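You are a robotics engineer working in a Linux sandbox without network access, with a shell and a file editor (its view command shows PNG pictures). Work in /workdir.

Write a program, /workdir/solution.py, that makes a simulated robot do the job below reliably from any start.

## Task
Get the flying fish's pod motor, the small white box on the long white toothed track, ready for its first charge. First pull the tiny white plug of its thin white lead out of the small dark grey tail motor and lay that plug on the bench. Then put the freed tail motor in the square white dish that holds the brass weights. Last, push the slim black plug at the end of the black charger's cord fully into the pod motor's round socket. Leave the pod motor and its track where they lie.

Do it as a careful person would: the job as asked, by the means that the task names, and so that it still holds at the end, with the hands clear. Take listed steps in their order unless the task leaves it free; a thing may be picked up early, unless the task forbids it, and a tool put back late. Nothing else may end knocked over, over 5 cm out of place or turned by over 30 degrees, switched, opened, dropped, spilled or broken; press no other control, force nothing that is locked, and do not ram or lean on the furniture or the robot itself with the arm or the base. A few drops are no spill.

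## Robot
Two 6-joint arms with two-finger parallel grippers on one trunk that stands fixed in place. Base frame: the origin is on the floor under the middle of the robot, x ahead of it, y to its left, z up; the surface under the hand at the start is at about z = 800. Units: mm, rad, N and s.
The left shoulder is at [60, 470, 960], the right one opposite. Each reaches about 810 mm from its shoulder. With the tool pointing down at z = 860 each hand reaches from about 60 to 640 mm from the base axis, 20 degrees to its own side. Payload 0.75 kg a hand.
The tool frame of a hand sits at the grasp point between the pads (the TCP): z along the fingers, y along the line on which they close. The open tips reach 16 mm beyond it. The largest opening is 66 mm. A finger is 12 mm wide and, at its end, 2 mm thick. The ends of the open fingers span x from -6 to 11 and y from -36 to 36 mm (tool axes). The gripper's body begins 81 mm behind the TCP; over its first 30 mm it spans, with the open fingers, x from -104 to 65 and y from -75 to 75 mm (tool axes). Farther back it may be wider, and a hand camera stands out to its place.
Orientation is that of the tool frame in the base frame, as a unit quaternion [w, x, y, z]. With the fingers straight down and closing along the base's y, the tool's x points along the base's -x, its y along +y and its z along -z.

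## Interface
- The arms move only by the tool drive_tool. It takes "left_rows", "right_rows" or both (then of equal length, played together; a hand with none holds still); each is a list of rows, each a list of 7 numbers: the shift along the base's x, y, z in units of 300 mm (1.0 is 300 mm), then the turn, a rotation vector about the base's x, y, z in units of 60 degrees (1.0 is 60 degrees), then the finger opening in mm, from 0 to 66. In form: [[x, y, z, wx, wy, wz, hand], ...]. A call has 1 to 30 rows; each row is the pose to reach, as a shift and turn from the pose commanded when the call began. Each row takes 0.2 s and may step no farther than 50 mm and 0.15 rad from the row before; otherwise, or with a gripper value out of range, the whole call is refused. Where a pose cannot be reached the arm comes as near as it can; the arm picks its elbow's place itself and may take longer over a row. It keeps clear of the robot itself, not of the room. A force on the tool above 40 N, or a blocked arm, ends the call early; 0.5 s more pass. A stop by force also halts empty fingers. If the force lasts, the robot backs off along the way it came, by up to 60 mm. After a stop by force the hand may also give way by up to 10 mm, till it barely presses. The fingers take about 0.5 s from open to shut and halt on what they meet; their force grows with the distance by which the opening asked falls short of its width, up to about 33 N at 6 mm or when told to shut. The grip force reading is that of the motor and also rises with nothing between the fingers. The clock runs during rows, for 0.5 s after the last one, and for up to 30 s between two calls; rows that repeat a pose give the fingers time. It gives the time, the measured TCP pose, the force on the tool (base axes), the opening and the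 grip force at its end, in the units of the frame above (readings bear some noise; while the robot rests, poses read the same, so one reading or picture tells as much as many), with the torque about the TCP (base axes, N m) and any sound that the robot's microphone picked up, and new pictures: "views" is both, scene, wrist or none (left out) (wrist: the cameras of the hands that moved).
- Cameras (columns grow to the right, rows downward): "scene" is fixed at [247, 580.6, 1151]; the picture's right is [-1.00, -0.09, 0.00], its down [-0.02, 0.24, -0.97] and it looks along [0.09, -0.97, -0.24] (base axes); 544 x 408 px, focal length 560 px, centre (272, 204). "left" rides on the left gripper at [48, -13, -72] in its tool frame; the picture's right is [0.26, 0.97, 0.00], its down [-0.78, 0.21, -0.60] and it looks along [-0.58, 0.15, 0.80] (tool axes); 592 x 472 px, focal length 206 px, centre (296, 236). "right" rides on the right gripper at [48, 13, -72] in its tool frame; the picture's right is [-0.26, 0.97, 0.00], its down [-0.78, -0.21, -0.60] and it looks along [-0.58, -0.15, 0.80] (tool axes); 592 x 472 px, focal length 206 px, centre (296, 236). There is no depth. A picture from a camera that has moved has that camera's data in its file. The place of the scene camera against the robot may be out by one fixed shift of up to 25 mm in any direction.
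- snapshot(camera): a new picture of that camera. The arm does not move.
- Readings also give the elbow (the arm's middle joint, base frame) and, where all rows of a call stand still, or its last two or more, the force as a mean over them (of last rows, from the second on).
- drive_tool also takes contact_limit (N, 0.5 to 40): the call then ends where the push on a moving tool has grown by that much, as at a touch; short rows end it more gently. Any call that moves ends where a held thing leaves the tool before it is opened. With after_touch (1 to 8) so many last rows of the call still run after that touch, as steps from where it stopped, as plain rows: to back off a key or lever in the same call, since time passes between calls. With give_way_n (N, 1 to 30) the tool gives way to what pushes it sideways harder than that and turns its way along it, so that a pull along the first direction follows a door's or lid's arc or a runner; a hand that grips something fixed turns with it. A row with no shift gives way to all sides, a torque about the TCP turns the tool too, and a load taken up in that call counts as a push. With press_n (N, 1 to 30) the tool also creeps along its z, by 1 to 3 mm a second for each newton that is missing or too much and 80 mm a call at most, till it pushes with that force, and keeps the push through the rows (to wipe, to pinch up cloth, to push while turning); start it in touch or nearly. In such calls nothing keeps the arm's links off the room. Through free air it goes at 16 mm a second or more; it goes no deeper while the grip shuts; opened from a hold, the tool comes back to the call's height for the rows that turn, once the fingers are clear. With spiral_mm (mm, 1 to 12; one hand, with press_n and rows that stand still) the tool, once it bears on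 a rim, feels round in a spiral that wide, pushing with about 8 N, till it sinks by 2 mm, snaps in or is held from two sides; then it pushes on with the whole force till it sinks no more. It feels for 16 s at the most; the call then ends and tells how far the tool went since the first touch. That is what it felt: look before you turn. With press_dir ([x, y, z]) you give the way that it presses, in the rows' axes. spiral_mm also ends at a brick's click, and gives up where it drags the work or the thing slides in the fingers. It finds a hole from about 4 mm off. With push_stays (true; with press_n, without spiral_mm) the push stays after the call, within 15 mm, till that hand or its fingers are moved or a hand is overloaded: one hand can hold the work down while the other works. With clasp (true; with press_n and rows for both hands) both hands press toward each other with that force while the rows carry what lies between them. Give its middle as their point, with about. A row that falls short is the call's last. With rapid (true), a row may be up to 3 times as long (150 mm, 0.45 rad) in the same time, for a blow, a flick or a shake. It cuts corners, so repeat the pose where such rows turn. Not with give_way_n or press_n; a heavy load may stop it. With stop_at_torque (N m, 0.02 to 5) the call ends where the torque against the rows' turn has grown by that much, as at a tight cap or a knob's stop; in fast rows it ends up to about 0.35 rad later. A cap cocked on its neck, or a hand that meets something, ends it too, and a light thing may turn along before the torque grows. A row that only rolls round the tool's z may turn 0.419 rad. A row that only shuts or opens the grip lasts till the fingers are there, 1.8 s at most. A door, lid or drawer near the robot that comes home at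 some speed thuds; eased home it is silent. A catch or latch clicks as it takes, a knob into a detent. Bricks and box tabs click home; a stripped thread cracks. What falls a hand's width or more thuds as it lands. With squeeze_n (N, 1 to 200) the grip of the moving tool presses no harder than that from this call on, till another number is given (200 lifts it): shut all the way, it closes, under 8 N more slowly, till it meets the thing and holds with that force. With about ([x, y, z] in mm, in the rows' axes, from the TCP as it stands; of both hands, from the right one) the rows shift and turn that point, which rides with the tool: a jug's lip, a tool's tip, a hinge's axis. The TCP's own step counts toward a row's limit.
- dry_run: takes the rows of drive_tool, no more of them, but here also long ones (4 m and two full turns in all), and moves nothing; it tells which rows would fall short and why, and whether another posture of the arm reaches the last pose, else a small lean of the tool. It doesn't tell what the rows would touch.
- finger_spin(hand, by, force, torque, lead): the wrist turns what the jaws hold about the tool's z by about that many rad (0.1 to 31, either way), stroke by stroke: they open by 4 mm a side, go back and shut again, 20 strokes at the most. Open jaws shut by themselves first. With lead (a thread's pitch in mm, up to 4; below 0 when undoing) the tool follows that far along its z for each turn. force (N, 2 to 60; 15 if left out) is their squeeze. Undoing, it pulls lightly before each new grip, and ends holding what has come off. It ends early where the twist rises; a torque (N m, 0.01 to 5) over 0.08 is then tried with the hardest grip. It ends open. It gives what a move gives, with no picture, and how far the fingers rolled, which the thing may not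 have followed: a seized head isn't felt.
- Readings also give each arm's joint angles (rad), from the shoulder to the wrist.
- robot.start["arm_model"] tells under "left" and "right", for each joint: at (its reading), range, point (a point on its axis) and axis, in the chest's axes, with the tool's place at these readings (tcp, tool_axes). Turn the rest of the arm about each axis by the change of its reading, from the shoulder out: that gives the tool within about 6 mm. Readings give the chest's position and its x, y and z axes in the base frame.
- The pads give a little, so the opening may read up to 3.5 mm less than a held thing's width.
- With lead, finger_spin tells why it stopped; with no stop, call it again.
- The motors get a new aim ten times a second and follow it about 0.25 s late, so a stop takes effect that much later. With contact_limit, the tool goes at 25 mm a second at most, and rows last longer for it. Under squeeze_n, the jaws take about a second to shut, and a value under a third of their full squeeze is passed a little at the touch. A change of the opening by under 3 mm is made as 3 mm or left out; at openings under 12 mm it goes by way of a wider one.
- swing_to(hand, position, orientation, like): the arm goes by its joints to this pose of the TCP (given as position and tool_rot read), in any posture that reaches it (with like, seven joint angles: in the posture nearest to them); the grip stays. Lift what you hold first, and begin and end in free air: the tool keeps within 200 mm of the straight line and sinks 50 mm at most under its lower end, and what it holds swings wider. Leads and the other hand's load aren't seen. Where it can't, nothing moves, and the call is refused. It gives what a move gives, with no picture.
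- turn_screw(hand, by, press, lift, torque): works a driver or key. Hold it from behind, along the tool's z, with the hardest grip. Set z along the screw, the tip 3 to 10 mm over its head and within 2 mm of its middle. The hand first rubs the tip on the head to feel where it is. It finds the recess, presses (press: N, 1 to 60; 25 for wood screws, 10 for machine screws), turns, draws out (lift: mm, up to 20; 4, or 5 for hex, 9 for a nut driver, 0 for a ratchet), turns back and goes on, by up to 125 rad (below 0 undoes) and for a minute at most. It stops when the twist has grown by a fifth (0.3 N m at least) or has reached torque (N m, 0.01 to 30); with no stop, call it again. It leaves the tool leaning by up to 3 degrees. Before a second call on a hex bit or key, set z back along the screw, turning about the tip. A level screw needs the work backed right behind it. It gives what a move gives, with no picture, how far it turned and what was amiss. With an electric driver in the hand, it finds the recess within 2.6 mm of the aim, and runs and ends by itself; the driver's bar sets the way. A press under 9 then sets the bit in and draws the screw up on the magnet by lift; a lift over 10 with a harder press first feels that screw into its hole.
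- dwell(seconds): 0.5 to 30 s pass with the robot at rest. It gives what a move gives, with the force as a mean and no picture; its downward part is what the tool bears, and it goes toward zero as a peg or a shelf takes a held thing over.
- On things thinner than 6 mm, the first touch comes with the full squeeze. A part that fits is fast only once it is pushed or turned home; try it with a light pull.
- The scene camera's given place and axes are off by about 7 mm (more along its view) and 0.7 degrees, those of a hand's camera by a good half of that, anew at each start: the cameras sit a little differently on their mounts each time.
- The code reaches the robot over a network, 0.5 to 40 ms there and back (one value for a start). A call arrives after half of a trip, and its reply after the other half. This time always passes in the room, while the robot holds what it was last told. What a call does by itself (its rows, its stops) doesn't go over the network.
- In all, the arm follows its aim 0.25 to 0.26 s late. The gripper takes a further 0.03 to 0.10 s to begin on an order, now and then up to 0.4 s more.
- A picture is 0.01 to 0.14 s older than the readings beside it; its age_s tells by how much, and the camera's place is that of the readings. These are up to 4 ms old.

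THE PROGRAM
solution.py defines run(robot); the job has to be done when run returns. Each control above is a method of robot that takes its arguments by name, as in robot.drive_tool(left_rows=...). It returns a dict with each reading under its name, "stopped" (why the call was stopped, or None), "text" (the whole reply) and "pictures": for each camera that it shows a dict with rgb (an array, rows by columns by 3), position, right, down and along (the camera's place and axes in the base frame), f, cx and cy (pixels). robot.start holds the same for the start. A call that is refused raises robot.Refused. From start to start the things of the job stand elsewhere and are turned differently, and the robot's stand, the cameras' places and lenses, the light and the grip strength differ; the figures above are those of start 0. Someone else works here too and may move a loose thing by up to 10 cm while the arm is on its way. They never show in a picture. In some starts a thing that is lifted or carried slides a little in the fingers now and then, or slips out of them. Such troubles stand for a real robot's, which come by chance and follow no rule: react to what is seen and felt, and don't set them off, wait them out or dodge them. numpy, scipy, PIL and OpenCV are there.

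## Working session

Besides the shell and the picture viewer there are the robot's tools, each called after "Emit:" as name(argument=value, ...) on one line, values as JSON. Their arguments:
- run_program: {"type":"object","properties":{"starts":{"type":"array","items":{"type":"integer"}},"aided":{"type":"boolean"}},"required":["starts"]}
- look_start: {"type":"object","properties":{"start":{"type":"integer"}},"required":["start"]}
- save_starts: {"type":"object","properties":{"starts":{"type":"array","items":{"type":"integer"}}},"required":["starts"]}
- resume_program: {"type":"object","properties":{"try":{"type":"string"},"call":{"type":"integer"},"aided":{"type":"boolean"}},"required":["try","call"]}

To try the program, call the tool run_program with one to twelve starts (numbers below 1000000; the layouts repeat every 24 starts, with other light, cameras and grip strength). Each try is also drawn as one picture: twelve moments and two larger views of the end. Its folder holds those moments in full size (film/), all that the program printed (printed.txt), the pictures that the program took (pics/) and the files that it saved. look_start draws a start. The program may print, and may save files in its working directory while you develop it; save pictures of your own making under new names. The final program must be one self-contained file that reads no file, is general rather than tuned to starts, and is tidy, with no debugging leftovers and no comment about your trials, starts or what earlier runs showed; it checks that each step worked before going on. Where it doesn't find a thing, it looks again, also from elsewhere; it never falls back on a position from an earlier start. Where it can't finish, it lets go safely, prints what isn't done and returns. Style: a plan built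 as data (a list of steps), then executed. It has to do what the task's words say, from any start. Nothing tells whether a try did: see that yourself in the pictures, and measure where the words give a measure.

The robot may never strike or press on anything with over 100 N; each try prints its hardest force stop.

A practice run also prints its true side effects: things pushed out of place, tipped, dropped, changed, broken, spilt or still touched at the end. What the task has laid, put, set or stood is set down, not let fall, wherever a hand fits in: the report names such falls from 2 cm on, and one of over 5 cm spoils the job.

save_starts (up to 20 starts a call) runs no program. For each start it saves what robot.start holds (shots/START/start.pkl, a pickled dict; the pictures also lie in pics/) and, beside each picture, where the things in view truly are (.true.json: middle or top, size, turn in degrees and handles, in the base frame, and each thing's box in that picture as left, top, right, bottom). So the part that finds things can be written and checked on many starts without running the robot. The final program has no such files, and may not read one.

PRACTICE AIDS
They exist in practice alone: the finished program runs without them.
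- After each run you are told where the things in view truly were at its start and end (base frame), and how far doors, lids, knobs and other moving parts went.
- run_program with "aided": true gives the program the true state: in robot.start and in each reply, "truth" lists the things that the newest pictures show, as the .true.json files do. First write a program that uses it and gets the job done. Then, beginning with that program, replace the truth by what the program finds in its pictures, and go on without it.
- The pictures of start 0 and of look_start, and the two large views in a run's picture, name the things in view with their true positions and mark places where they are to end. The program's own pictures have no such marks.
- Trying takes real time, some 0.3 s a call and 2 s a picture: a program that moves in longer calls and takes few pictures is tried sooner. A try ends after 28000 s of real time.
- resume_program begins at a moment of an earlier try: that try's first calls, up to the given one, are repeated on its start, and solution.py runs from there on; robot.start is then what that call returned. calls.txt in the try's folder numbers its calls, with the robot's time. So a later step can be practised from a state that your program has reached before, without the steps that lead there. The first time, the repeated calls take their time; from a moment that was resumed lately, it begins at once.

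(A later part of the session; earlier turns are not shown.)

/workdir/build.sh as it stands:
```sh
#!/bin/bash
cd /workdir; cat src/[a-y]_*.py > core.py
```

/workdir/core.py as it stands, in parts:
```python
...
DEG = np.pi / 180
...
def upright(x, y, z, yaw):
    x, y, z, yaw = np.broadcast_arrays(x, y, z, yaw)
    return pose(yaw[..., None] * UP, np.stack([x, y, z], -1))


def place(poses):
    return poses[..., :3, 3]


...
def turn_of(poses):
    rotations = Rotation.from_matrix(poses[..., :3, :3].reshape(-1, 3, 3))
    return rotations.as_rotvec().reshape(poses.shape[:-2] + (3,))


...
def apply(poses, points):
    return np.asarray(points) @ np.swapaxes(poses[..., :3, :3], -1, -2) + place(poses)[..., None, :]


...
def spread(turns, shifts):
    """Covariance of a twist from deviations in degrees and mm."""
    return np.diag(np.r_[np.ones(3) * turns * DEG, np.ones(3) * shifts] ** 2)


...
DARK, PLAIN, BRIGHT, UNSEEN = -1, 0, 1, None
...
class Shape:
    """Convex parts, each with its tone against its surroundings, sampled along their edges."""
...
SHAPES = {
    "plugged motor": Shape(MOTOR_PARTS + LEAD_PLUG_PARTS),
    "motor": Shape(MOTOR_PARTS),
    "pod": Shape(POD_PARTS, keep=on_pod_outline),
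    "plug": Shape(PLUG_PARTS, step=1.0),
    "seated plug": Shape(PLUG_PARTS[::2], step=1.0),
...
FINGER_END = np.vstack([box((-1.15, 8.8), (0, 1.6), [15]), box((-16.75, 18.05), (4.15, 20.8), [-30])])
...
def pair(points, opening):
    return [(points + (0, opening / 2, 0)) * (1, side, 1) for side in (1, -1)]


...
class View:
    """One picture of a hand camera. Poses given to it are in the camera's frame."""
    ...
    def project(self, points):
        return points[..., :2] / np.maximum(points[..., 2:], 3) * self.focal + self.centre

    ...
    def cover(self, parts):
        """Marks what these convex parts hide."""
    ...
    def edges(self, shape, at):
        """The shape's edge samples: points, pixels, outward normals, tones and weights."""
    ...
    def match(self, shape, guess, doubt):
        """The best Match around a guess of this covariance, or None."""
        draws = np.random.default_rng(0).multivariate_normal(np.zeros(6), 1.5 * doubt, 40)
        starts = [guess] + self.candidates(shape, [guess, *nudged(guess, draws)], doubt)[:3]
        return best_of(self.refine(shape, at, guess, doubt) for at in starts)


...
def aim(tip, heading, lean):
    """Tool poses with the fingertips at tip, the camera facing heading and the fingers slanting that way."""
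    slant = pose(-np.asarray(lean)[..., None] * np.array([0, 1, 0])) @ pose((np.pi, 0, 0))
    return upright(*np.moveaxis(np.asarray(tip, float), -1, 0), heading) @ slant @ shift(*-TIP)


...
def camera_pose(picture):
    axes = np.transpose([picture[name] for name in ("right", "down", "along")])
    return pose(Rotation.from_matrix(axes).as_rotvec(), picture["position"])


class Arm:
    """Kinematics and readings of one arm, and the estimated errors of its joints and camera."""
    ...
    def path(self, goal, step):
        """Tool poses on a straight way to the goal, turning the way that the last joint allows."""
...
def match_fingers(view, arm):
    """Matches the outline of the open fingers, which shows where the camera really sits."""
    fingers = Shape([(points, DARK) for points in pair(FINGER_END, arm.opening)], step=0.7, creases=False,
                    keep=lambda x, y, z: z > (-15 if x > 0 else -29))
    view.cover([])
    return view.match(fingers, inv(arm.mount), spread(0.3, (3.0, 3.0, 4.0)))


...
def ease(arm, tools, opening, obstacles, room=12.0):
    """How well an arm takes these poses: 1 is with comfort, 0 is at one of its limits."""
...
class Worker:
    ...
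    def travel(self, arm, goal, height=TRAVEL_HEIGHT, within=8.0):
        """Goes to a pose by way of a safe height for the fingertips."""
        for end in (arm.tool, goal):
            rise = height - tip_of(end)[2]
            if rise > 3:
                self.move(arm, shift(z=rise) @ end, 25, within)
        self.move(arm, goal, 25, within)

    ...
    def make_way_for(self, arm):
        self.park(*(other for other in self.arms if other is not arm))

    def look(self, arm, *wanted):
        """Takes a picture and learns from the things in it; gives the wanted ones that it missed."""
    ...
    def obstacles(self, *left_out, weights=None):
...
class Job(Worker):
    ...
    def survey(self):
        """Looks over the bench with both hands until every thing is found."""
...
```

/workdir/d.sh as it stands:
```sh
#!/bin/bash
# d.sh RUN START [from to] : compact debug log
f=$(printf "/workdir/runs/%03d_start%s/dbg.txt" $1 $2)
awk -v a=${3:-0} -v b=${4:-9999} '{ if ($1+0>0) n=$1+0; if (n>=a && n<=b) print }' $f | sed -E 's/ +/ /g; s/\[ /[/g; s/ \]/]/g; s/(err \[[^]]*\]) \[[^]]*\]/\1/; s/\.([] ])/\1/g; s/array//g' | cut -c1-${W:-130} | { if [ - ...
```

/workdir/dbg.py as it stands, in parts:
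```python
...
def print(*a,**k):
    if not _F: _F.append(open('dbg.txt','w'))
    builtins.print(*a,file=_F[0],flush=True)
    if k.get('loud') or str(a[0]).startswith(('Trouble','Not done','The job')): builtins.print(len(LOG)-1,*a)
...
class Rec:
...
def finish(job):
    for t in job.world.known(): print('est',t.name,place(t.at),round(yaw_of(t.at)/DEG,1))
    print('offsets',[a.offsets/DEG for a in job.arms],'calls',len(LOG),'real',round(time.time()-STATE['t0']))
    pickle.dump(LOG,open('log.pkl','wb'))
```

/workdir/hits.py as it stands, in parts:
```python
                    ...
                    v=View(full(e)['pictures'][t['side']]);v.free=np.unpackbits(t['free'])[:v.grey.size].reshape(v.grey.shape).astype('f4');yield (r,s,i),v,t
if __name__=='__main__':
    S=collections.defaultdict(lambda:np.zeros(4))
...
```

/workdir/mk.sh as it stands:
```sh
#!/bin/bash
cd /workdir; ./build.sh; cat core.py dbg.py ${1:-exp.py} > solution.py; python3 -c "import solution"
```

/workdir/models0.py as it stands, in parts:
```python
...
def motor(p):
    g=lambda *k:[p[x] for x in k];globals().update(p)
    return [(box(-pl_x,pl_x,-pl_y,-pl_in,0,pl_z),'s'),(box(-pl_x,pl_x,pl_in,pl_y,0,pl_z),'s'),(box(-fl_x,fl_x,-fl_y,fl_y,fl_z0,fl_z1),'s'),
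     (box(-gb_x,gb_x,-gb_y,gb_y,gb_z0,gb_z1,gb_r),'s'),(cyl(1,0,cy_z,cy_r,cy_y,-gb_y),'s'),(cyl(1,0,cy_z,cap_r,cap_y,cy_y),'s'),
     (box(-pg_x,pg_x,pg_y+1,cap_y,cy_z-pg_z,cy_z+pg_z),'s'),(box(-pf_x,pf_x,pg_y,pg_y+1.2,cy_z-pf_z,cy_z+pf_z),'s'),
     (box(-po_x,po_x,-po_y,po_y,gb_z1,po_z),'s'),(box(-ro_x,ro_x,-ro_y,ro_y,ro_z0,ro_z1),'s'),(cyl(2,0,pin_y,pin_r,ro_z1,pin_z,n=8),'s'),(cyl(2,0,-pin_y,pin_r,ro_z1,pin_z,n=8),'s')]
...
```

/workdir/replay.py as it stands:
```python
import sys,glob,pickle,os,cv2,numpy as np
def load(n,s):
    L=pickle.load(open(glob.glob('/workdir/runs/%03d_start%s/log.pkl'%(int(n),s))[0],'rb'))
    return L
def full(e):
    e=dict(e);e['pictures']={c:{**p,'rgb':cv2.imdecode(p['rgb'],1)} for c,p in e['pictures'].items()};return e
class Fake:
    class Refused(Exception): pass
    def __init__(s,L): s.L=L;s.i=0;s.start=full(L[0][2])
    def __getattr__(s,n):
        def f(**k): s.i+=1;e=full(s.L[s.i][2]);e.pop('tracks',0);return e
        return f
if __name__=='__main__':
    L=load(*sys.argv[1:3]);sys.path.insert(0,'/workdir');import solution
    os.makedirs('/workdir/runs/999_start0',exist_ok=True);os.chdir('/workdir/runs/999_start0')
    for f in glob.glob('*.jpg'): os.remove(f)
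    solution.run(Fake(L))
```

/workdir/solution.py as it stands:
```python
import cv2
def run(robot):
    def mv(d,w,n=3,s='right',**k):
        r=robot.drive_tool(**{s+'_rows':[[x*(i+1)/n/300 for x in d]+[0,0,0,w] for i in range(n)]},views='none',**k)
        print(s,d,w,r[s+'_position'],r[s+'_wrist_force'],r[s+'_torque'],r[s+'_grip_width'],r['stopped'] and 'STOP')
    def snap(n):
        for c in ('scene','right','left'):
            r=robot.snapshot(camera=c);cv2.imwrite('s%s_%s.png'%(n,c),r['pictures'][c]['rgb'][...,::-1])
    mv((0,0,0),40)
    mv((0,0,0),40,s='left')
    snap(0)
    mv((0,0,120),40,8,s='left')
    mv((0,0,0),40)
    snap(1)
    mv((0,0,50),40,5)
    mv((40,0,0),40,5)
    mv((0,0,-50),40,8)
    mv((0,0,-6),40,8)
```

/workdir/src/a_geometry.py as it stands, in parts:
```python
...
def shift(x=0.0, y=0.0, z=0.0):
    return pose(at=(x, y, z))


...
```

Emit:
resume_program(try="runs/013_start0", call=62)

```text
start 0: the program ran to its end; ended at 118 s after 14 calls; force stops 0; side effects: none; picture: runs/016_start0/film.png
truly, at the start (base frame, mm): tail motor middle [490.0, -130.0, 813.0], turned 0.0 degrees; parts dish middle [459.0, -18.0, 811.0], turned 95.0 degrees; charger plug middle [370.0, -261.0, 805.0], turned 0.0 degrees; pod motor middle [354.0, -24.0, 823.0], turned 0.0 degrees; toothed track middle [350.0, -25.0, 802.0], slid to -0.0 (shut -130.0, open 140.0); brass ballast weight middle [439.0, -20.0, 811.0], turned 95.0 degrees; brass ballast weight middle [457.0, 2.0, 811.0], turned 95.0 degrees; brass ballast weight middle [481.0, -36.0, 811.0], turned 95.0 degrees; rocker arm middle [490.0, -130.0, 840.0], turned to 0.0 degrees (shut 0.0, open 35.0); battery lid catch middle [493.0, 177.0, 832.0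], slid to 0.0 (shut 0.0, open 7.0); charger cord middle [346.0, -399.0, 803.0]; battery lid middle [496.0, 210.0, 829.0], turned to -0.0 degrees (shut 0.0, open 105.0); dive key middle [536.0, 177.0, 829.0], slid to -0.0 (shut 0.0, open 2.0); tail lead middle [524.0, -117.0, 804.0]; climb key middle [559.0, 177.0, 829.0], slid to -0.0 (shut 0.0, open 2.0); remote control middle [530.0, 210.0, 814.0], turned -90.0 degrees
truly, at the end (base frame, mm): tail lead plug middle [415.0, -201.0, 803.0], turned 20.0 degrees; tail motor middle [398.0, -134.0, 814.0], turned 14.0 degrees; parts dish middle [459.0, -18.0, 811.0], turned 95.0 degrees; charger plug middle [370.0, -261.0, 805.0], turned 0.0 degrees; pod motor middle [354.0, -24.0, 823.0], turned 0.0 degrees; tail lead middle [497.0, -127.0, 803.0]; rocker arm middle [398.0, -135.0, 841.0], turned to -0.0 degrees (shut 0.0, open 35.0); pod power switch middle [347.0, -16.0, 843.0], slid to 0.0 (shut 0.0, open 6.0); brass ballast weight middle [439.0, -20.0, 811.0], turned 95.0 degrees; brass ballast weight middle [481.0, -36.0, 811.0], turned 95.0 degrees; toothed track middle [350.0, -25.0, 802.0], slid to -0.0 (shut -130.0, open 140.0); brass ballast weight middle [457.0, 2.0, 811.0], turned 95.0 degrees; charger cord middle [346.0, -399.0, 803.0]; battery charger middle [509.0, -447.0, 815.0], turned -2.0 degrees
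truly, parts that move: toothed track slides from -130 (shut) to 140 (open) mm: -0 at the start, -0 to -0 on the way, -0 at the end; rocker arm turns from 0 (shut) to 35 (open) degrees: 0 at the start, 0 to 0 on the way, -0 at the end; battery lid catch slides from 0 (shut) to 7 (open) mm: 0 at the start, 0 to 0 on the way, 0 at the end; battery lid turns from 0 (shut) to 105 (open) degrees: -0 at the start, -0 to -0 on the way, -0 at the end; dive key slides from 0 (shut) to 2 (open) mm: -0 at the start, -0 to -0 on the way, -0 at the end; climb key slides from 0 (shut) to 2 (open) mm: -0 at the start, -0 to -0 on the way, -0 at the end; pod power switch slides from 0 (shut) to 6 (open) mm: 0 at the start, 0 to 0 on the way, 0 at the end
right (0, 0, 0) 40 [423.8, -214.2, 810.1] [-0.2, -1.5, 15.7] [0.17, 0.42, 0.02] 38.9 None
left (0, 0, 0) 40 [399.2, -115.4, 829.8] [-14.6, 22.9, 2.1] [-0.28, -0.13, 0.03] 40.0 None
left (0, 0, 120) 40 [400.8, -118.1, 948.7] [-7.4, 11.0, 0.1] [-0.25, -0.05, 0.04] 40.0 None
right (0, 0, 0) 40 [424.0, -214.1, 810.0] [-0.4, -1.2, 15.9] [0.14, 0.19, -0.19] 39.5 None
right (0, 0, 50) 40 [408.7, -221.2, 828.2] [1.0, -0.9, -8.5] [0.06, -0.36, -0.24] 40.3 None
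right (40, 0, 0) 40 [450.6, -217.1, 843.0] [-14.6, -5.0, 1.5] [0.09, -0.33, -0.22] 40.3 None
right (0, 0, -50) 40 [455.0, -216.3, 809.2] [-3.8, -6.6, 24.9] [-0.15, 1.14, 0.52] 42.0 None
right (0, 0, -6) 40 [455.4, -216.3, 809.0] [-9.0, -10.9, 34.0] [-0.19, 1.47, 0.66] 42.6 None
```

```bash
cd /workdir; python3 - <<'E'
import cv2,numpy as np
d='runs/016_start0/'
a=cv2.imread(d+'s1_scene.png');r=cv2.imread(d+'s1_right.png');l=cv2.imread(d+'s1_left.png')
g=lambda x:(255*(x/255)**.6).astype('u1')
A=cv2.resize(a[200:340,140:280],(640,640),interpolation=cv2.INTER_CUBIC);R=cv2.resize(r[40:300,166:426],(640,640),interpolation=cv2.INTER_CUBIC);Lf=cv2.resize(l[60:280,186:406],(640,640),interpolation=cv2.INTER_CUBIC)
cv2.imwrite('v/a.png',g(np.hstack([A,R,Lf])))
E
```

```text
(no output)
```

View /workdir/v/a.png

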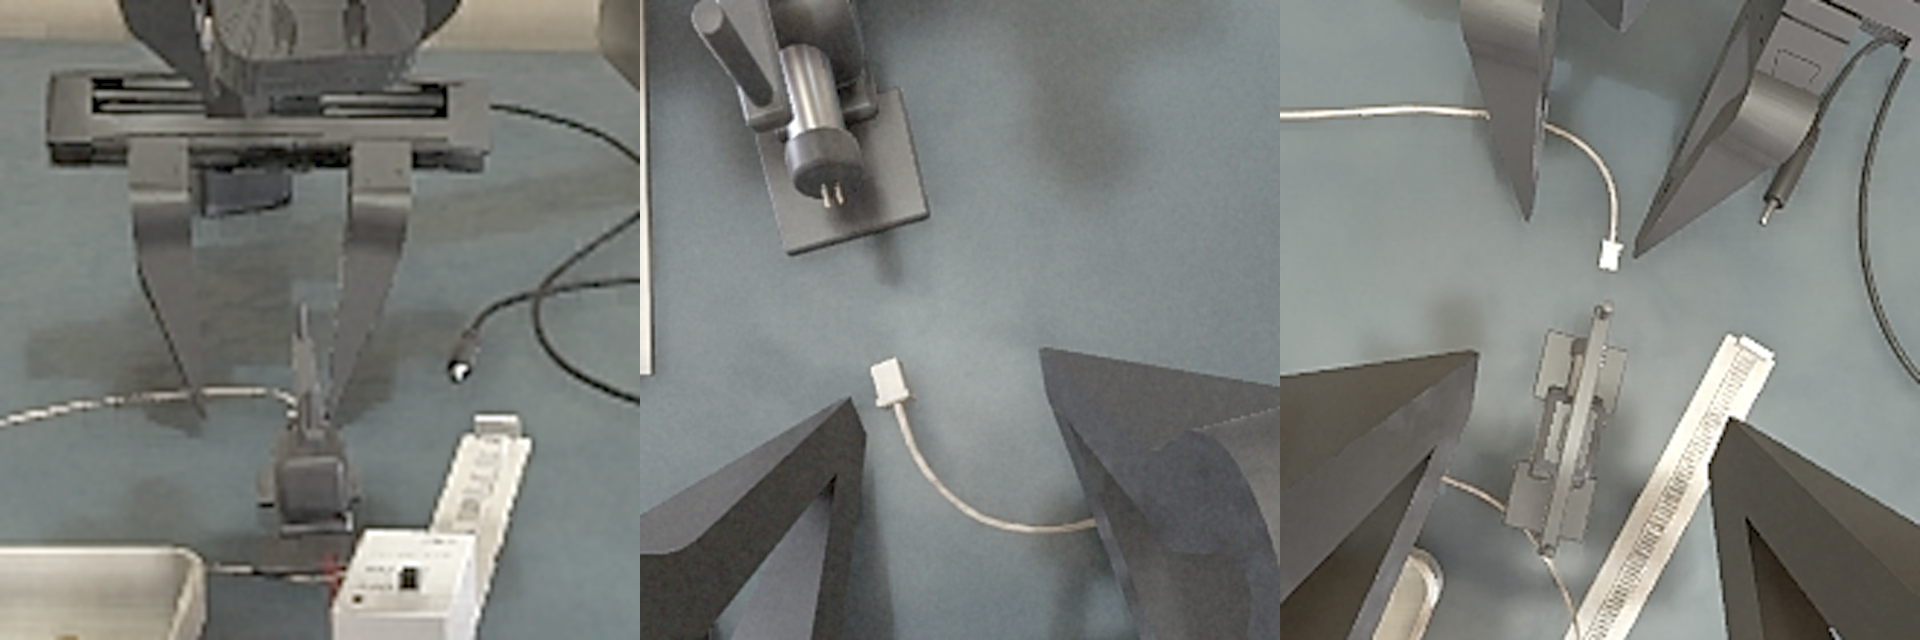

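```bash
cd /workdir; cat > t5.py <<'E'
from core import *
import pickle
np.set_printoptions(precision=1,suppress=True,linewidth=200)
R=[]
for s in range(24):
    st=pickle.load(open(f'shots/{s}/start.pkl','rb'))
    for side in ('left','right'):
        a=Arm(side,st);v=View(st['pictures'][side]);m=match_fingers(v,a)
        d=inv(a.mount)@inv(m.at)
        R.append([*place(inv(m.at)),*place(a.mount),*place(d),*turn_of(d)/DEG,m.quality,st['pictures'][side]['f']])
        if s<6: print(s,side,np.array(R[-1]))
R=np.array(R);print(R[::2].mean(0),R[::2].std(0),R[1::2].mean(0),R[1::2].std(0),sep='\n')
E
python3 t5.py
```

```text
0 left [ 46.9 -11.3 -72.   48.4 -13.2 -72.3   1.5   1.3   1.4   0.1  -0.2  -0.4   1.  206.5]
0 right [ 50.1  14.6 -80.3  48.4  13.4 -72.5   0.7   3.1  -7.4  -0.1   0.1  -0.2   1.  206.5]
1 left [ 46.4 -10.3 -77.2  48.8 -12.4 -72.3   1.4   5.1  -2.2   0.1  -0.   -0.2   1.  206.5]
1 right [ 47.   14.4 -62.3  48.5  12.8 -72.1   1.9  -5.    8.5   0.1   0.   -0.1   1.  206.5]
2 left [ 49.8 -15.7 -73.9  47.4 -12.9 -72.4  -2.1  -1.6  -3.    0.1   0.   -0.1   1.  206.5]
2 right [ 53.2  14.4 -76.3  48.7  12.5 -72.5   0.7  -1.7  -6.    0.1  -0.   -0.1   1.  206.5]
3 left [ 54.9  -9.5 -75.6  48.4 -13.6 -72.5   5.6  -2.4  -5.6  -0.   -0.   -0.4   1.  206.5]
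3 right [ 48.4  15.  -66.2  48.5  12.8 -72.3   2.1  -4.    4.6   0.1   0.1   0.    1.  206.5]
4 left [ 46.2 -12.5 -71.4  48.9 -12.7 -72.2  -0.5   1.7   2.3   0.   -0.   -0.1   1.  206.5]
4 right [ 44.7  13.4 -66.7  48.   12.7 -72.1   1.5  -0.8   6.2  -0.    0.   -0.1   0.9 206.5]
5 left [ 46.6 -10.3 -67.8  48.9 -13.1 -72.5   2.2  -0.4   5.5  -0.3   0.2  -0.    0.9 206.5]
5 right [ 46.7  10.  -67.6  48.4  12.9 -72.4  -2.4  -1.    5.3   0.   -0.1  -0.2   0.9 206.5]
[ 47.9 -12.5 -71.9  48.3 -12.9 -72.5   0.2   0.    0.7   0.    0.1  -0.1   1.  206.5]
[3.1 2.6 3.1 0.4 0.5 0.2 2.7 2.1 4.  0.1 0.1 0.3 0.  0. ]
[ 48.7  12.9 -72.7  48.4  12.8 -72.3  -0.   -0.1  -0.6   0.   -0.   -0.    0.9 206.5]
[3.2 2.5 4.1 0.2 0.2 0.2 2.7 2.9 4.3 0.1 0.1 0.3 0.  0. ]
```

```bash
cd /workdir; python3 - <<'E'
import json
t=json.load(open('shots/0/pics/000_right.true.json')) if __import__('os').path.exists('shots/0/pics/000_right.true.json') else None
import glob
print(glob.glob('shots/0/pics/*'))
t=json.load(open(glob.glob('shots/0/pics/*left*true.json')[0]))
for x in (t if isinstance(t,list) else t.get('things',t)): print({k:v for k,v in x.items() if k not in('box',)})
E
ls runs/016_start0/pics; cat runs/016_start0/pics/*right.json | head -50 | tr -d ' \n'
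```

```text
['shots/0/pics/000_scene.png', 'shots/0/pics/000_left.json', 'shots/0/pics/000_left.png', 'shots/0/pics/000_scene.json', 'shots/0/pics/000_scene.true.json', 'shots/0/pics/000_right.true.json', 'shots/0/pics/000_right.png', 'shots/0/pics/000_left.true.json', 'shots/0/pics/000_right.json']
{'name': 'tail motor', 'centre': [490.0, -130.0, 813.0], 'size': [32.0, 26.0, 76.0], 'yaw': 0.0, 'tilt': 90, 'foot_top_z': [800.0, 826.0]}
{'name': 'parts dish', 'centre': [459.0, -18.0, 811.0], 'size': [100.0, 100.0, 22.0], 'yaw': 95.0, 'tilt': 0, 'foot_top_z': [800.0, 822.0]}
{'name': 'charger plug', 'centre': [370.0, -261.0, 805.0], 'size': [9.0, 9.0, 40.0], 'yaw': 0.0, 'tilt': 90, 'foot_top_z': [800.0, 809.0]}
{'name': 'pod motor', 'centre': [354.0, -24.0, 823.0], 'size': [41.0, 41.0, 53.0], 'yaw': 0.0, 'tilt': 90, 'foot_top_z': [802.0, 844.0]}
{'name': 'toothed track', 'centre': [350.0, -25.0, 802.0], 'moves': 'slides', 'axis': [0.0, -1.0, 0.0], 'now': -0.0, 'shut_open': [-130.0, 140.0]}
{'name': 'brass ballast weight', 'centre': [439.0, -20.0, 811.0], 'size': [11.0, 11.0, 14.0], 'yaw': 95.0, 'tilt': 0, 'foot_top_z': [804.0, 818.0]}
{'name': 'brass ballast weight', 'centre': [457.0, 2.0, 811.0], 'size': [11.0, 11.0, 14.0], 'yaw': 95.0, 'tilt': 0, 'foot_top_z': [804.0, 818.0]}
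{'name': 'brass ballast weight', 'centre': [481.0, -36.0, 811.0], 'size': [11.0, 11.0, 14.0], 'yaw': 95.0, 'tilt': 0, 'foot_top_z': [804.0, 818.0]}
{'name': 'rocker arm', 'centre': [490.0, -130.0, 840.0], 'moves': 'turns', 'axis': [0.0, -1.0, 0.0], 'pivot': [490.0, -130.0, 831.0], 'now': 0.0, 'shut_open': [0.0, 35.0]}
{'name': 'battery lid catch', 'centre': [493.0, 177.0, 832.0], 'handles': [[493.0, 175.0, 835.0]], 'moves': 'slides', 'axis': [0.0, -1.0, 0.0], 'now': 0.0, 'shut_open': [0.0, 7.0]}
{'name': 'charger cord', 'centre': [346.0, -399.0, 803.0], 'corners': [[277.0, -223.0, 802.0], [195.0, -271.0, 801.0], [428.0, -589.0, 802.0], [541.0, -524.0, 812.0]], 'top_z': 818.0}
{'name': 'battery lid', 'centre': [496.0, 210.0, 829.0], 'handles': [[476.0, 210.0, 830.0]], 'moves': 'turns', 'axis': [0.0, 1.0, 0.0], 'pivot': [515.0, 210.0, 830.0], 'now': -0.0, 'shut_open': [0.0, 105.0]}
{'name': 'dive key', 'centre': [536.0, 177.0, 829.0], 'handles': [[536.0, 177.0, 832.0]], 'moves': 'slides', 'axis': [0.0, 0.0, -1.0], 'now': -0.0, 'shut_open': [0.0, 2.0]}
{'name': 'tail lead', 'centre': [524.0, -117.0, 804.0], 'corners': [[623.0, -78.0, 801.0], [357.0, -51.0, 830.0], [367.0, -80.0, 818.0], [613.0, -167.0, 801.0]], 'top_z': 830.0}
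{'name': 'climb key', 'centre': [559.0, 177.0, 829.0], 'handles': [[559.0, 177.0, 832.0]], 'moves': 'slides', 'axis': [0.0, 0.0, -1.0], 'now': -0.0, 'shut_open': [0.0, 2.0]}
{'name': 'remote control', 'centre': [530.0, 210.0, 814.0], 'size': [120.0, 104.0, 28.0], 'yaw': -90.0, 'tilt': 0, 'foot_top_z': [800.0, 828.0]}
083_scene.json
083_scene.png
084_right.json
084_right.png
085_left.json
085_left.png
088_scene.json
088_scene.png
089_right.json
089_right.png
090_left.json
090_left.png
{"position":[425.5,-206.3,897.6],"right":[0.9985,0.0504,-0.0209],"down":[0.0525,-0.9911,0.1218],"along":[-0.0145,-0.1227,-0.9924],"f":206.5,"cx":296.0,"cy":236.0,"age_s":0.047}{"position":[425.7,-206.3,897.6],"right":[0.9985,0.0499,-0.0214],"down":[0.0521,-0.9912,0.1218],"along":[-0.0151,-0.1227,-0.9924],"f":206.5,"cx":296.0,"cy":236.0,"age_s":0.045}
```

```bash
cd /workdir; cat > t6.py <<'E'
from core import *
import pickle,json
from replay import load,full
np.set_printoptions(precision=1,suppress=True,linewidth=200)
st=pickle.load(open('shots/0/start.pkl','rb'))
def pic(n):
    p=json.load(open(f'runs/016_start0/pics/{n}.json'));p['rgb']=cv2.imread(f'runs/016_start0/pics/{n}.png')[...,::-1];return p
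a=Arm('right',st);m=match_fingers(View(st['pictures']['right']),a);mount=inv(m.at);print(place(mount))
p=pic('089_right');v=View(p);cam=camera_pose(p)
a.opening=39.5;a.mount=mount;m2=match_fingers(v,a);print('fingers now',place(inv(m2.at)),m2.quality)
mo=upright(398,-134,800,14*DEG)
v.cover([apply(inv(mount),q) for q in pair(FINGER_END,39.5)])
m=v.match(SHAPES['motor'],inv(cam)@mo,spread(3,7));print(m.quality,m.shown)
C=mo@inv(m.at);print('cam',place(C),'read',place(cam),turn_of(C@inv(cam))/DEG)
T=C@inv(mount);print([apply(T,q[:4]) for q in pair(FINGER_END,39.5)])
print('sd',np.sqrt(np.diag(inv(m.information)))*np.r_[[57]*3,[1]*3])
o=cv2.resize(v.rgb[:300,146:446,::-1],None,fx=4,fy=4,interpolation=cv2.INTER_CUBIC);o=(255*(np.clip(o,0,255)/255)**.7).astype('u1')
fingers = Shape([(points, DARK) for points in pair(FINGER_END, 39.5)], step=0.7, creases=False)
for sh,at in((SHAPES['motor'],m.at),(fingers,inv(mount)),(SHAPES['pod'],inv(C)@upright(350,-25,800,0))):
  for q in v.edges(sh,at)[1]:
    if abs(q).max()<2000: cv2.circle(o,tuple(((q-(146,0)+.5)*4-.5).round().astype(int).tolist()),1,(0,255,0),-1)
cv2.imwrite('v/a.png',o)
E
python3 t6.py
```

```text
[ 50.1  14.6 -80.3]
fingers now [ 50.1  14.6 -80.6] 0.7513734864171014
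0.4759287426004871 0.6249804690282396
cam [ 431.4 -205.5  911.4] read [ 425.7 -206.3  897.6] [-0.4  0.6 -2.5]
[array([[ 445.9, -200.8,  804.2],
       [ 447.5, -200.4,  804.3],
       [ 443.5, -192.4,  809. ],
       [ 445. , -192.1,  809.1]]), array([[ 407.6, -209.8,  800.5],
       [ 406.1, -210.2,  800.4],
       [ 405.2, -201.4,  805.3],
       [ 403.6, -201.8,  805.2]])]
sd [0.2 0.1 0.2 0.1 0.2 0.4]
```

View /workdir/v/a.png

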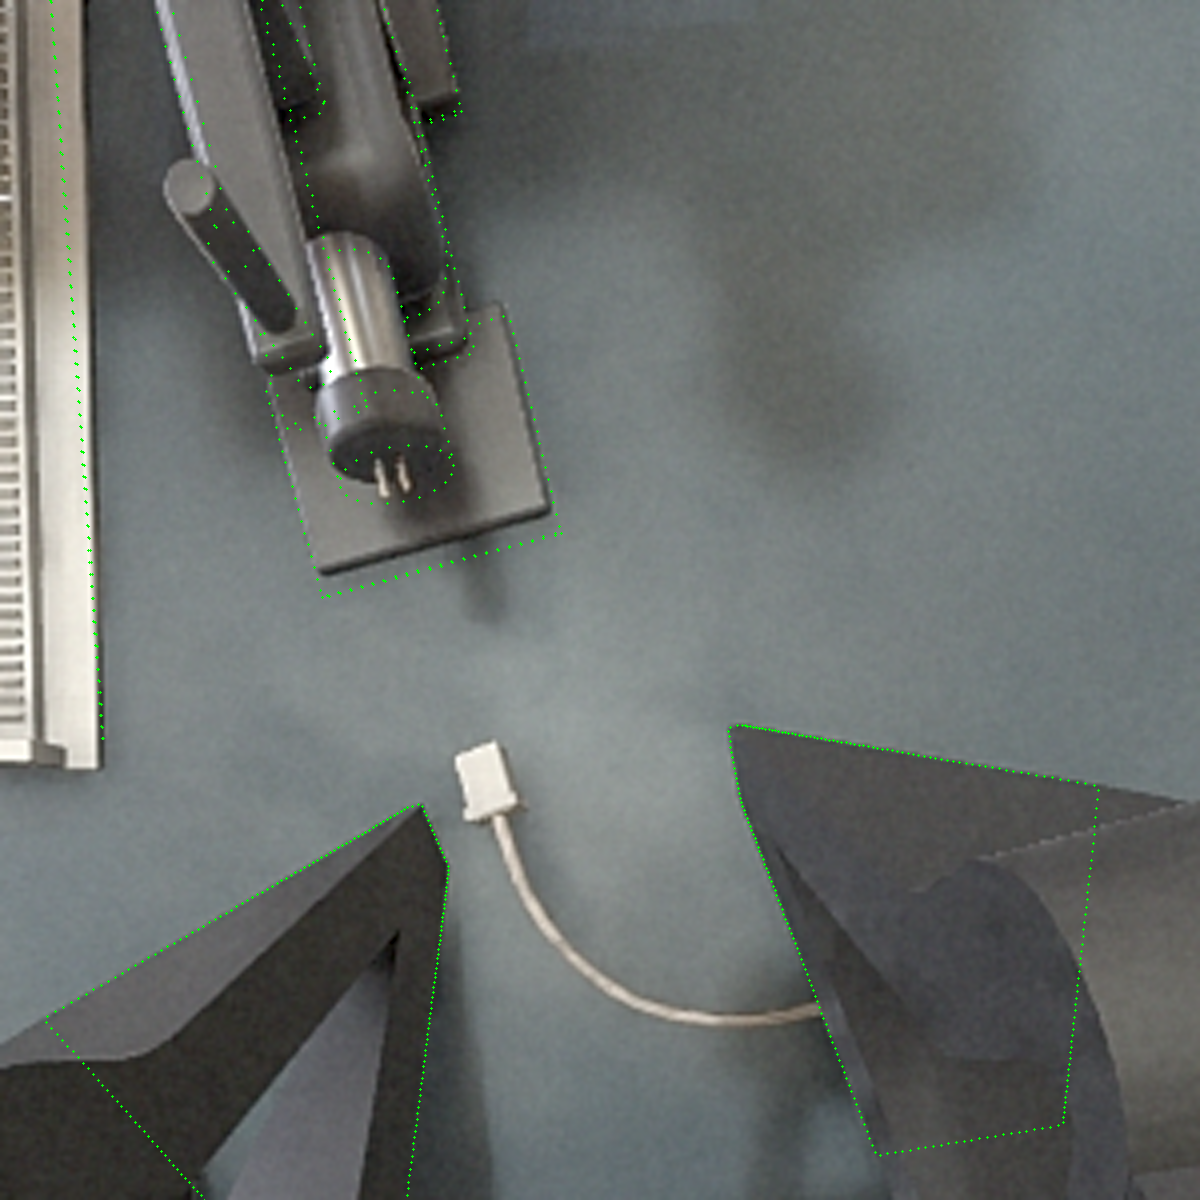

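```bash
cd /workdir; cat > exp2.py <<'E'
def run(robot):
    s=Job(Rec(robot));STATE['job']=s
    try:
        s.survey();r=s.right;s.make_way_for(r)
        for lean,dist in ((-42,55),(-15,50),(20,52),(45,50)):
            for h in range(0,360,45):
                T=shift(*place(s.motor.at))@aim((0,0,28),h*DEG,lean*DEG)@shift(-12,0,-dist)
                e=ease(r,T[None],66,s.obstacles(),8.0)[0]
                print(lean,h,e)
                if e>0.1:
                    s.travel(r,T,within=10);s.look(r,s.motor)
    except Exception: print(traceback.format_exc()[-700:],loud=True)
    finish(s)
E
./mk.sh exp2.py
```

```text
(no output)
```

Emit:
run_program(starts=[0])

```text
start 0: the program ran to its end; ended at 154 s after 76 calls; force stops 1, the hardest at 40 N; side effects: none; picture: runs/017_start0/film.png
truly, at the start (base frame, mm): tail motor middle [490.0, -130.0, 813.0], turned 0.0 degrees; parts dish middle [459.0, -18.0, 811.0], turned 95.0 degrees; charger plug middle [370.0, -261.0, 805.0], turned 0.0 degrees; pod motor middle [354.0, -24.0, 823.0], turned 0.0 degrees; toothed track middle [350.0, -25.0, 802.0], slid to -0.0 (shut -130.0, open 140.0); brass ballast weight middle [439.0, -20.0, 811.0], turned 95.0 degrees; brass ballast weight middle [457.0, 2.0, 811.0], turned 95.0 degrees; brass ballast weight middle [481.0, -36.0, 811.0], turned 95.0 degrees; rocker arm middle [490.0, -130.0, 840.0], turned to 0.0 degrees (shut 0.0, open 35.0); battery lid catch middle [493.0, 177.0, 832.0], slid to 0.0 (shut 0.0, open 7.0); charger cord middle [346.0, -399.0, 803.0]; battery lid middle [496.0, 210.0, 829.0], turned to -0.0 degrees (shut 0.0, open 105.0); dive key middle [536.0, 177.0, 829.0], slid to -0.0 (shut 0.0, open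 2.0); tail lead middle [524.0, -117.0, 804.0]; climb key middle [559.0, 177.0, 829.0], slid to -0.0 (shut 0.0, open 2.0); remote control middle [530.0, 210.0, 814.0], turned -90.0 degrees
truly, at the end (base frame, mm): tail lead plug middle [490.0, -169.0, 817.0], turned 0.0 degrees; tail motor middle [490.0, -130.0, 813.0], turned 0.0 degrees; parts dish middle [459.0, -18.0, 811.0], turned 95.0 degrees; charger plug middle [370.0, -261.0, 805.0], turned 0.0 degrees; pod motor middle [354.0, -24.0, 823.0], turned 0.0 degrees; rocker arm middle [490.0, -130.0, 840.0], turned to 0.0 degrees (shut 0.0, open 35.0); tail lead middle [524.0, -117.0, 804.0]; brass ballast weight middle [481.0, -36.0, 811.0], turned 95.0 degrees; brass ballast weight middle [439.0, -20.0, 811.0], turned 95.0 degrees; pod power switch middle [347.0, -16.0, 843.0], slid to 0.0 (shut 0.0, open 6.0); toothed track middle [350.0, -25.0, 802.0], slid to -0.0 (shut -130.0, open 140.0); brass ballast weight middle [457.0, 2.0, 811.0], turned 95.0 degrees; charger cord middle [346.0, -399.0, 803.0]; battery charger middle [509.0, -447.0, 815.0], turned -2.0 degrees; battery lid middle [496.0, 210.0, 829.0], turned to -0.0 degrees (shut 0.0, open 105.0); battery lid catch middle [493.0, 177.0, 832.0], slid to 0.0 (shut 0.0, open 7.0)
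truly, parts that move: toothed track slides from -130 (shut) to 140 (open) mm: -0 at the start, -0 to -0 on the way, -0 at the end; rocker arm turns from 0 (shut) to 35 (open) degrees: 0 at the start, 0 to 0 on the way, 0 at the end; battery lid catch slides from 0 (shut) to 7 (open) mm: 0 at the start, 0 to 0 on the way, 0 at the end; battery lid turns from 0 (shut) to 105 (open) degrees: -0 at the start, -0 to -0 on the way, -0 at the end; dive key slides from 0 (shut) to 2 (open) mm: -0 at the start, -0 to -0 on the way, -0 at the end; climb key slides from 0 (shut) to 2 (open) mm: -0 at the start, -0 to -0 on the way, -0 at the end; tail right key slides from 0 (shut) to 2 (open) mm: -0 at the start, -0 to -0 on the way, -0 at the end; remote power switch slides from 0 (shut) to 8 (open) mm: 0 at the start, 0 to 0 on the way, 0 at the end
76 ^^^^^^^^^^^^^^
  File "solution.py", line 951, in move
    self.drive({arm: arm.path(goal, step)})
    ~~~~~~~~~~^^^^^^^^^^^^^^^^^^^^^^^^^^^^^
  File "solution.py", line 1423, in <lambda>
    old=getattr(cls,name);setattr(cls,name,lambda *a,**k:f(old,*a,**k))
                                                         ~^^^^^^^^^^^^
  File "solution.py", line 1427, in _
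    o=old(s,paths,*aa,**k)
  File "solution.py", line 946, in drive
    raise Trouble(f"a move was stopped: {reply['stopped']}")
<run_path>.Trouble: a move was stopped: stopped in row 24 (right hand): the force on the tool passed its limit at 40 N (the readings are from after the stop); the commanded pose is now the measured one
```

```bash
cd /workdir; W=150 ./d.sh 17 0 7 | grep -v '^ *-\?[0-9]* [0-9]* [-0-9]' | grep -v "mv r n[12] " | tail -48 | cut -c1-110;  ./d.sh 17 0 7 | grep  '^-\?[0-9]* [0-9]* [-0-9]' | awk '$3>0.1{printf "%s/%s ",$1,$2}'
```

```text
 14 look r | tail d172 q0.59 s1.00 e3.6/0.7 m1
 16 mv r n18 t43 [482.8 -159.9 896.3] err [-1 -0.9 1.3] F [-15 -5 -1] w 66.1
 18 look r | tail d170 q0.69 s1.00 e6.2/1.2 m1
 20 mv r n9 t49 [503.7 -149.1 894.5] err [1.1 2.3 -0.5] F [-28 -12 -1] w 66.1
 22 look r | tail d167 q0.66 s1.00 e3.9/0.5 m1
 25 mv r n49 t63 [480.7 -129.8 893.5] err [-3.2 -0.2 -1.5] F [-22 -22 -5] w 66.1
 27 look r | tail d169 q0.64 s1.00 e2.2/0.4 m1
 29 mv r n9 t68 [481.8 -130.9 894.1] err [-1.1 -0.9 -0.9] F [16 15 -0] w 66.1
 31 look r | tail d172 q0.70 s1.00 e2.9/0.9 m2 | char d262 q0.68 s1.00 e0.4/0.5 m0
 33 mv r n9 t74 [482.1 -132.2 896.5] err [-0.5 -1.1 1.5] F [15 17 -1] w 66.1
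 35 look r | tail d178 q0.66 s1.00 e1.4/0.5 m1
 37 mv r n9 t80 [485.2 -131.5 897] err [2 0.4 2] F [14 12 -0] w 66.1
 39 look r | tail d173 q0.69 s1.00 e1.1/0.2 m0
 41 mv r n9 t85 [482.8 -133.6 893.3] err [-1.3 -1.2 -1.7] F [-18 -12 -2] w 66.1
 43 look r | tail d176 q0.66 s1.00 e1.3/0.5 m0 | dish d244 q0.69 s0.67 e0.7/0.2 m0
 45 mv r n9 t90 [486.2 -133.2 894.1] err [1.3 -1.5 -0.9] F [-21 -15 -4] w 66.1
 47 look r | tail d173 q0.60 s1.00 e3.6/1.3 m4 | pod d292 q0.77 s0.95 e0.7/0.6 m1 | dish d246 q0.76 s0.71 e1.3
 49 mv r n16 t98 [452.5 -130 898.9] err [-2.4 0.2 3.9] F [14 14 -1] w 66.1
 51 look r | tail d176 q0.63 s1.00 e3.0/0.9 m1
 55 mv r n62 t116 [463.5 -151.3 896] err [-0.1 -0.6 1] F [14 11 -2] w 66.1
 57 look r | tail d179 q0.63 s1.00 e1.1/1.5 m6 | pod d259 q0.74 s0.67 e3.6/1.3 m11 | dish d225 q0.85 s0.90 e0.
 59 mv r n9 t121 [484.9 -161.1 893.7] err [-0.3 -1.7 -1.3] F [-15 -6 -1] w 66.1
 61 look r | tail d180 q0.58 s1.00 e1.8/0.7 m2 | pod d268 q0.69 s0.59 e1.2/0.7 m3
 63 mv r n9 t127 [506.6 -151 894.3] err [0.5 -0.2 -0.7] F [-24 -15 -3] w 66.1
 65 look r | tail d179 q0.63 s1.00 e0.6/0.4 m0 | char d263 q0.67 s1.00 e1.7/0.2 m2
 68 mv r n35 t138 [463.8 -110.6 894.8] err [-0.6 -0.1 -0.2] F [17 21 0] w 66.1
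 70 look r | tail d179 q0.64 s1.00 e3.2/0.3 m1 | pod d238 q0.74 s0.96 e0.9/0.6 m1 | dish d210 q0.91 s0.64 e0.8
 72 mv r n14 t145 [437.5 -127.5 898.4] err [-4 3.2 3.4] F [9 13 -4] w 66.1
 74 look r | tail d173 q0.64 s1.00 e1.6/0.4 m0
 ! 76 stopped in row 24 (right hand): the force on the tool passed its limit at 40 N (the readings are from af
^^^^^^^^^^^^^^
 File "solution.py", line 951, in move
 self.drive({arm: arm.path(goal, step)})
 ~~~~~~~~~~^^^^^^^^^^^^^^^^^^^^^^^^^^^^^
 File "solution.py", line 1423, in <lambda>
 old=getattr(cls,name);setattr(cls,name,lambda *a,**k:f(old,*a,**k))
 ~^^^^^^^^^^^^
 File "solution.py", line 1427, in _
 o=old(s,paths,*aa,**k)
 File "solution.py", line 946, in drive
 raise Trouble(f"a move was stopped: {reply['stopped']}")
<run_path>.Trouble: a move was stopped: stopped in row 24 (right hand): the force on the tool passed its limit

est pod motor [345.3 -23.2 800.3] -1.0
est dish [454.9 -18.1 799.6] 94.7
est tail motor [485.4 -130.7 800.3] -0.8
est charger plug [363.1 -261.7 799.9] -0.2
offsets [([1.3, -0.2, 0.5, -1.6, -1.4, -1.7]), ([-1.5, 0.2, -0.5, 3.2, 2.8, 0.1])] calls 77 real 78
-42/135 -42/180 -42/270 -42/315 -15/90 -15/135 -15/180 -15/225 -15/270 -15/315 20/0 20/45 20/90 20/135 20/315 45/0 45/90 
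```

```bash
cd /workdir; cat hits.py; cat > zm.py <<'E'
import sys,pickle
from core import *
from replay import load,full
def views(run,start,name='tail motor',ids=None):
    L=load(str(run),str(start));out=[]
    for i,(n,kw,e) in enumerate(L):
        for t in e.get('tracks',[]):
            if t['name']==name and t['at'] is not None and (ids is None or i in ids):
                v=View(full(e)['pictures'][t['side']]);v.free=np.unpackbits(t['free'])[:v.grey.size].reshape(v.grey.shape).astype('f4');out.append((i,v,t))
    return out
def crop(v,at,shape=None,half=70,z=5,c=(0,0,25),gam=.6):
    p=v.project(apply(at,[c]))[0].round().astype(int);x,y=np.clip(p-half,0,np.array(v.grey.shape[::-1])-2*half)
    o=cv2.resize(v.rgb[y:y+2*half,x:x+2*half,::-1],None,fx=z,fy=z,interpolation=cv2.INTER_CUBIC);o=(255*(np.clip(o,0,255)/255)**gam).astype('u1')
    if shape is not None:
        for q in v.edges(shape,at)[1]:
            if abs(q).max()<2000: cv2.circle(o,tuple((((q-(x,y)+.5)*z-.5)*8).round().astype(int).tolist()),6,(0,255,0),-1,cv2.LINE_AA,3)
    return o
def tile(ims,c,f='v/a.png'):
    ims=list(ims);ims+=[0*ims[0]]*(-len(ims)%c);cv2.imwrite(f,np.vstack([np.hstack(ims[i:i+c]) for i in range(0,len(ims),c)]))
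if __name__=='__main__':
    V=views(17,0,ids=(14,18,22,27,31,35))
    tile([crop(v,t['at'],half=65) for i,v,t in V],3)
E
python3 zm.py
```

```text
import sys,collections
from core import *
from replay import load,full
def tracks(runs,name):
    for r,s in runs:
        for i,(n,kw,e) in enumerate(load(r,s)):
            for t in e.get('tracks',[]):
                if t['name']==name and t['at'] is not None:
                    v=View(full(e)['pictures'][t['side']]);v.free=np.unpackbits(t['free'])[:v.grey.size].reshape(v.grey.shape).astype('f4');yield (r,s,i),v,t
if __name__=='__main__':
    S=collections.defaultdict(lambda:np.zeros(4))
    for k,v,t in tracks([(8,1)],'tail motor'):
        if norm(place(t['at']))>170: continue
        sh=SHAPES[t['shape']];seen,outl=sh.edges_seen(place(inv(t['at'])))
        pts,px,n,tones,w=v.edges(sh,t['at']);ok=(sample(v.free,px)>.99)&(w>0)
        d,s=v.nearest_edges(px,n,tones,2.5);c=np.minimum(s/np.where(tones==0,.04,.08),1)
        for j in np.flatnonzero(ok):
            p=sh.part[seen[j]];key=(p,bool(outl[j]),round(pts[j][2]) if p in(7,1,2,3) else 0)
            S[key]+=[w[j],w[j]*c[j]*np.exp(-d[j]**2),w[j]*c[j],w[j]*c[j]*d[j]]
    for k in sorted(S):
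        a=S[k]
        if a[0]>60: print(k,'w%.0f hit%.2f clear%.2f d%.2f'%(a[0],a[1]/a[0],a[2]/a[0],a[3]/a[2]))
```

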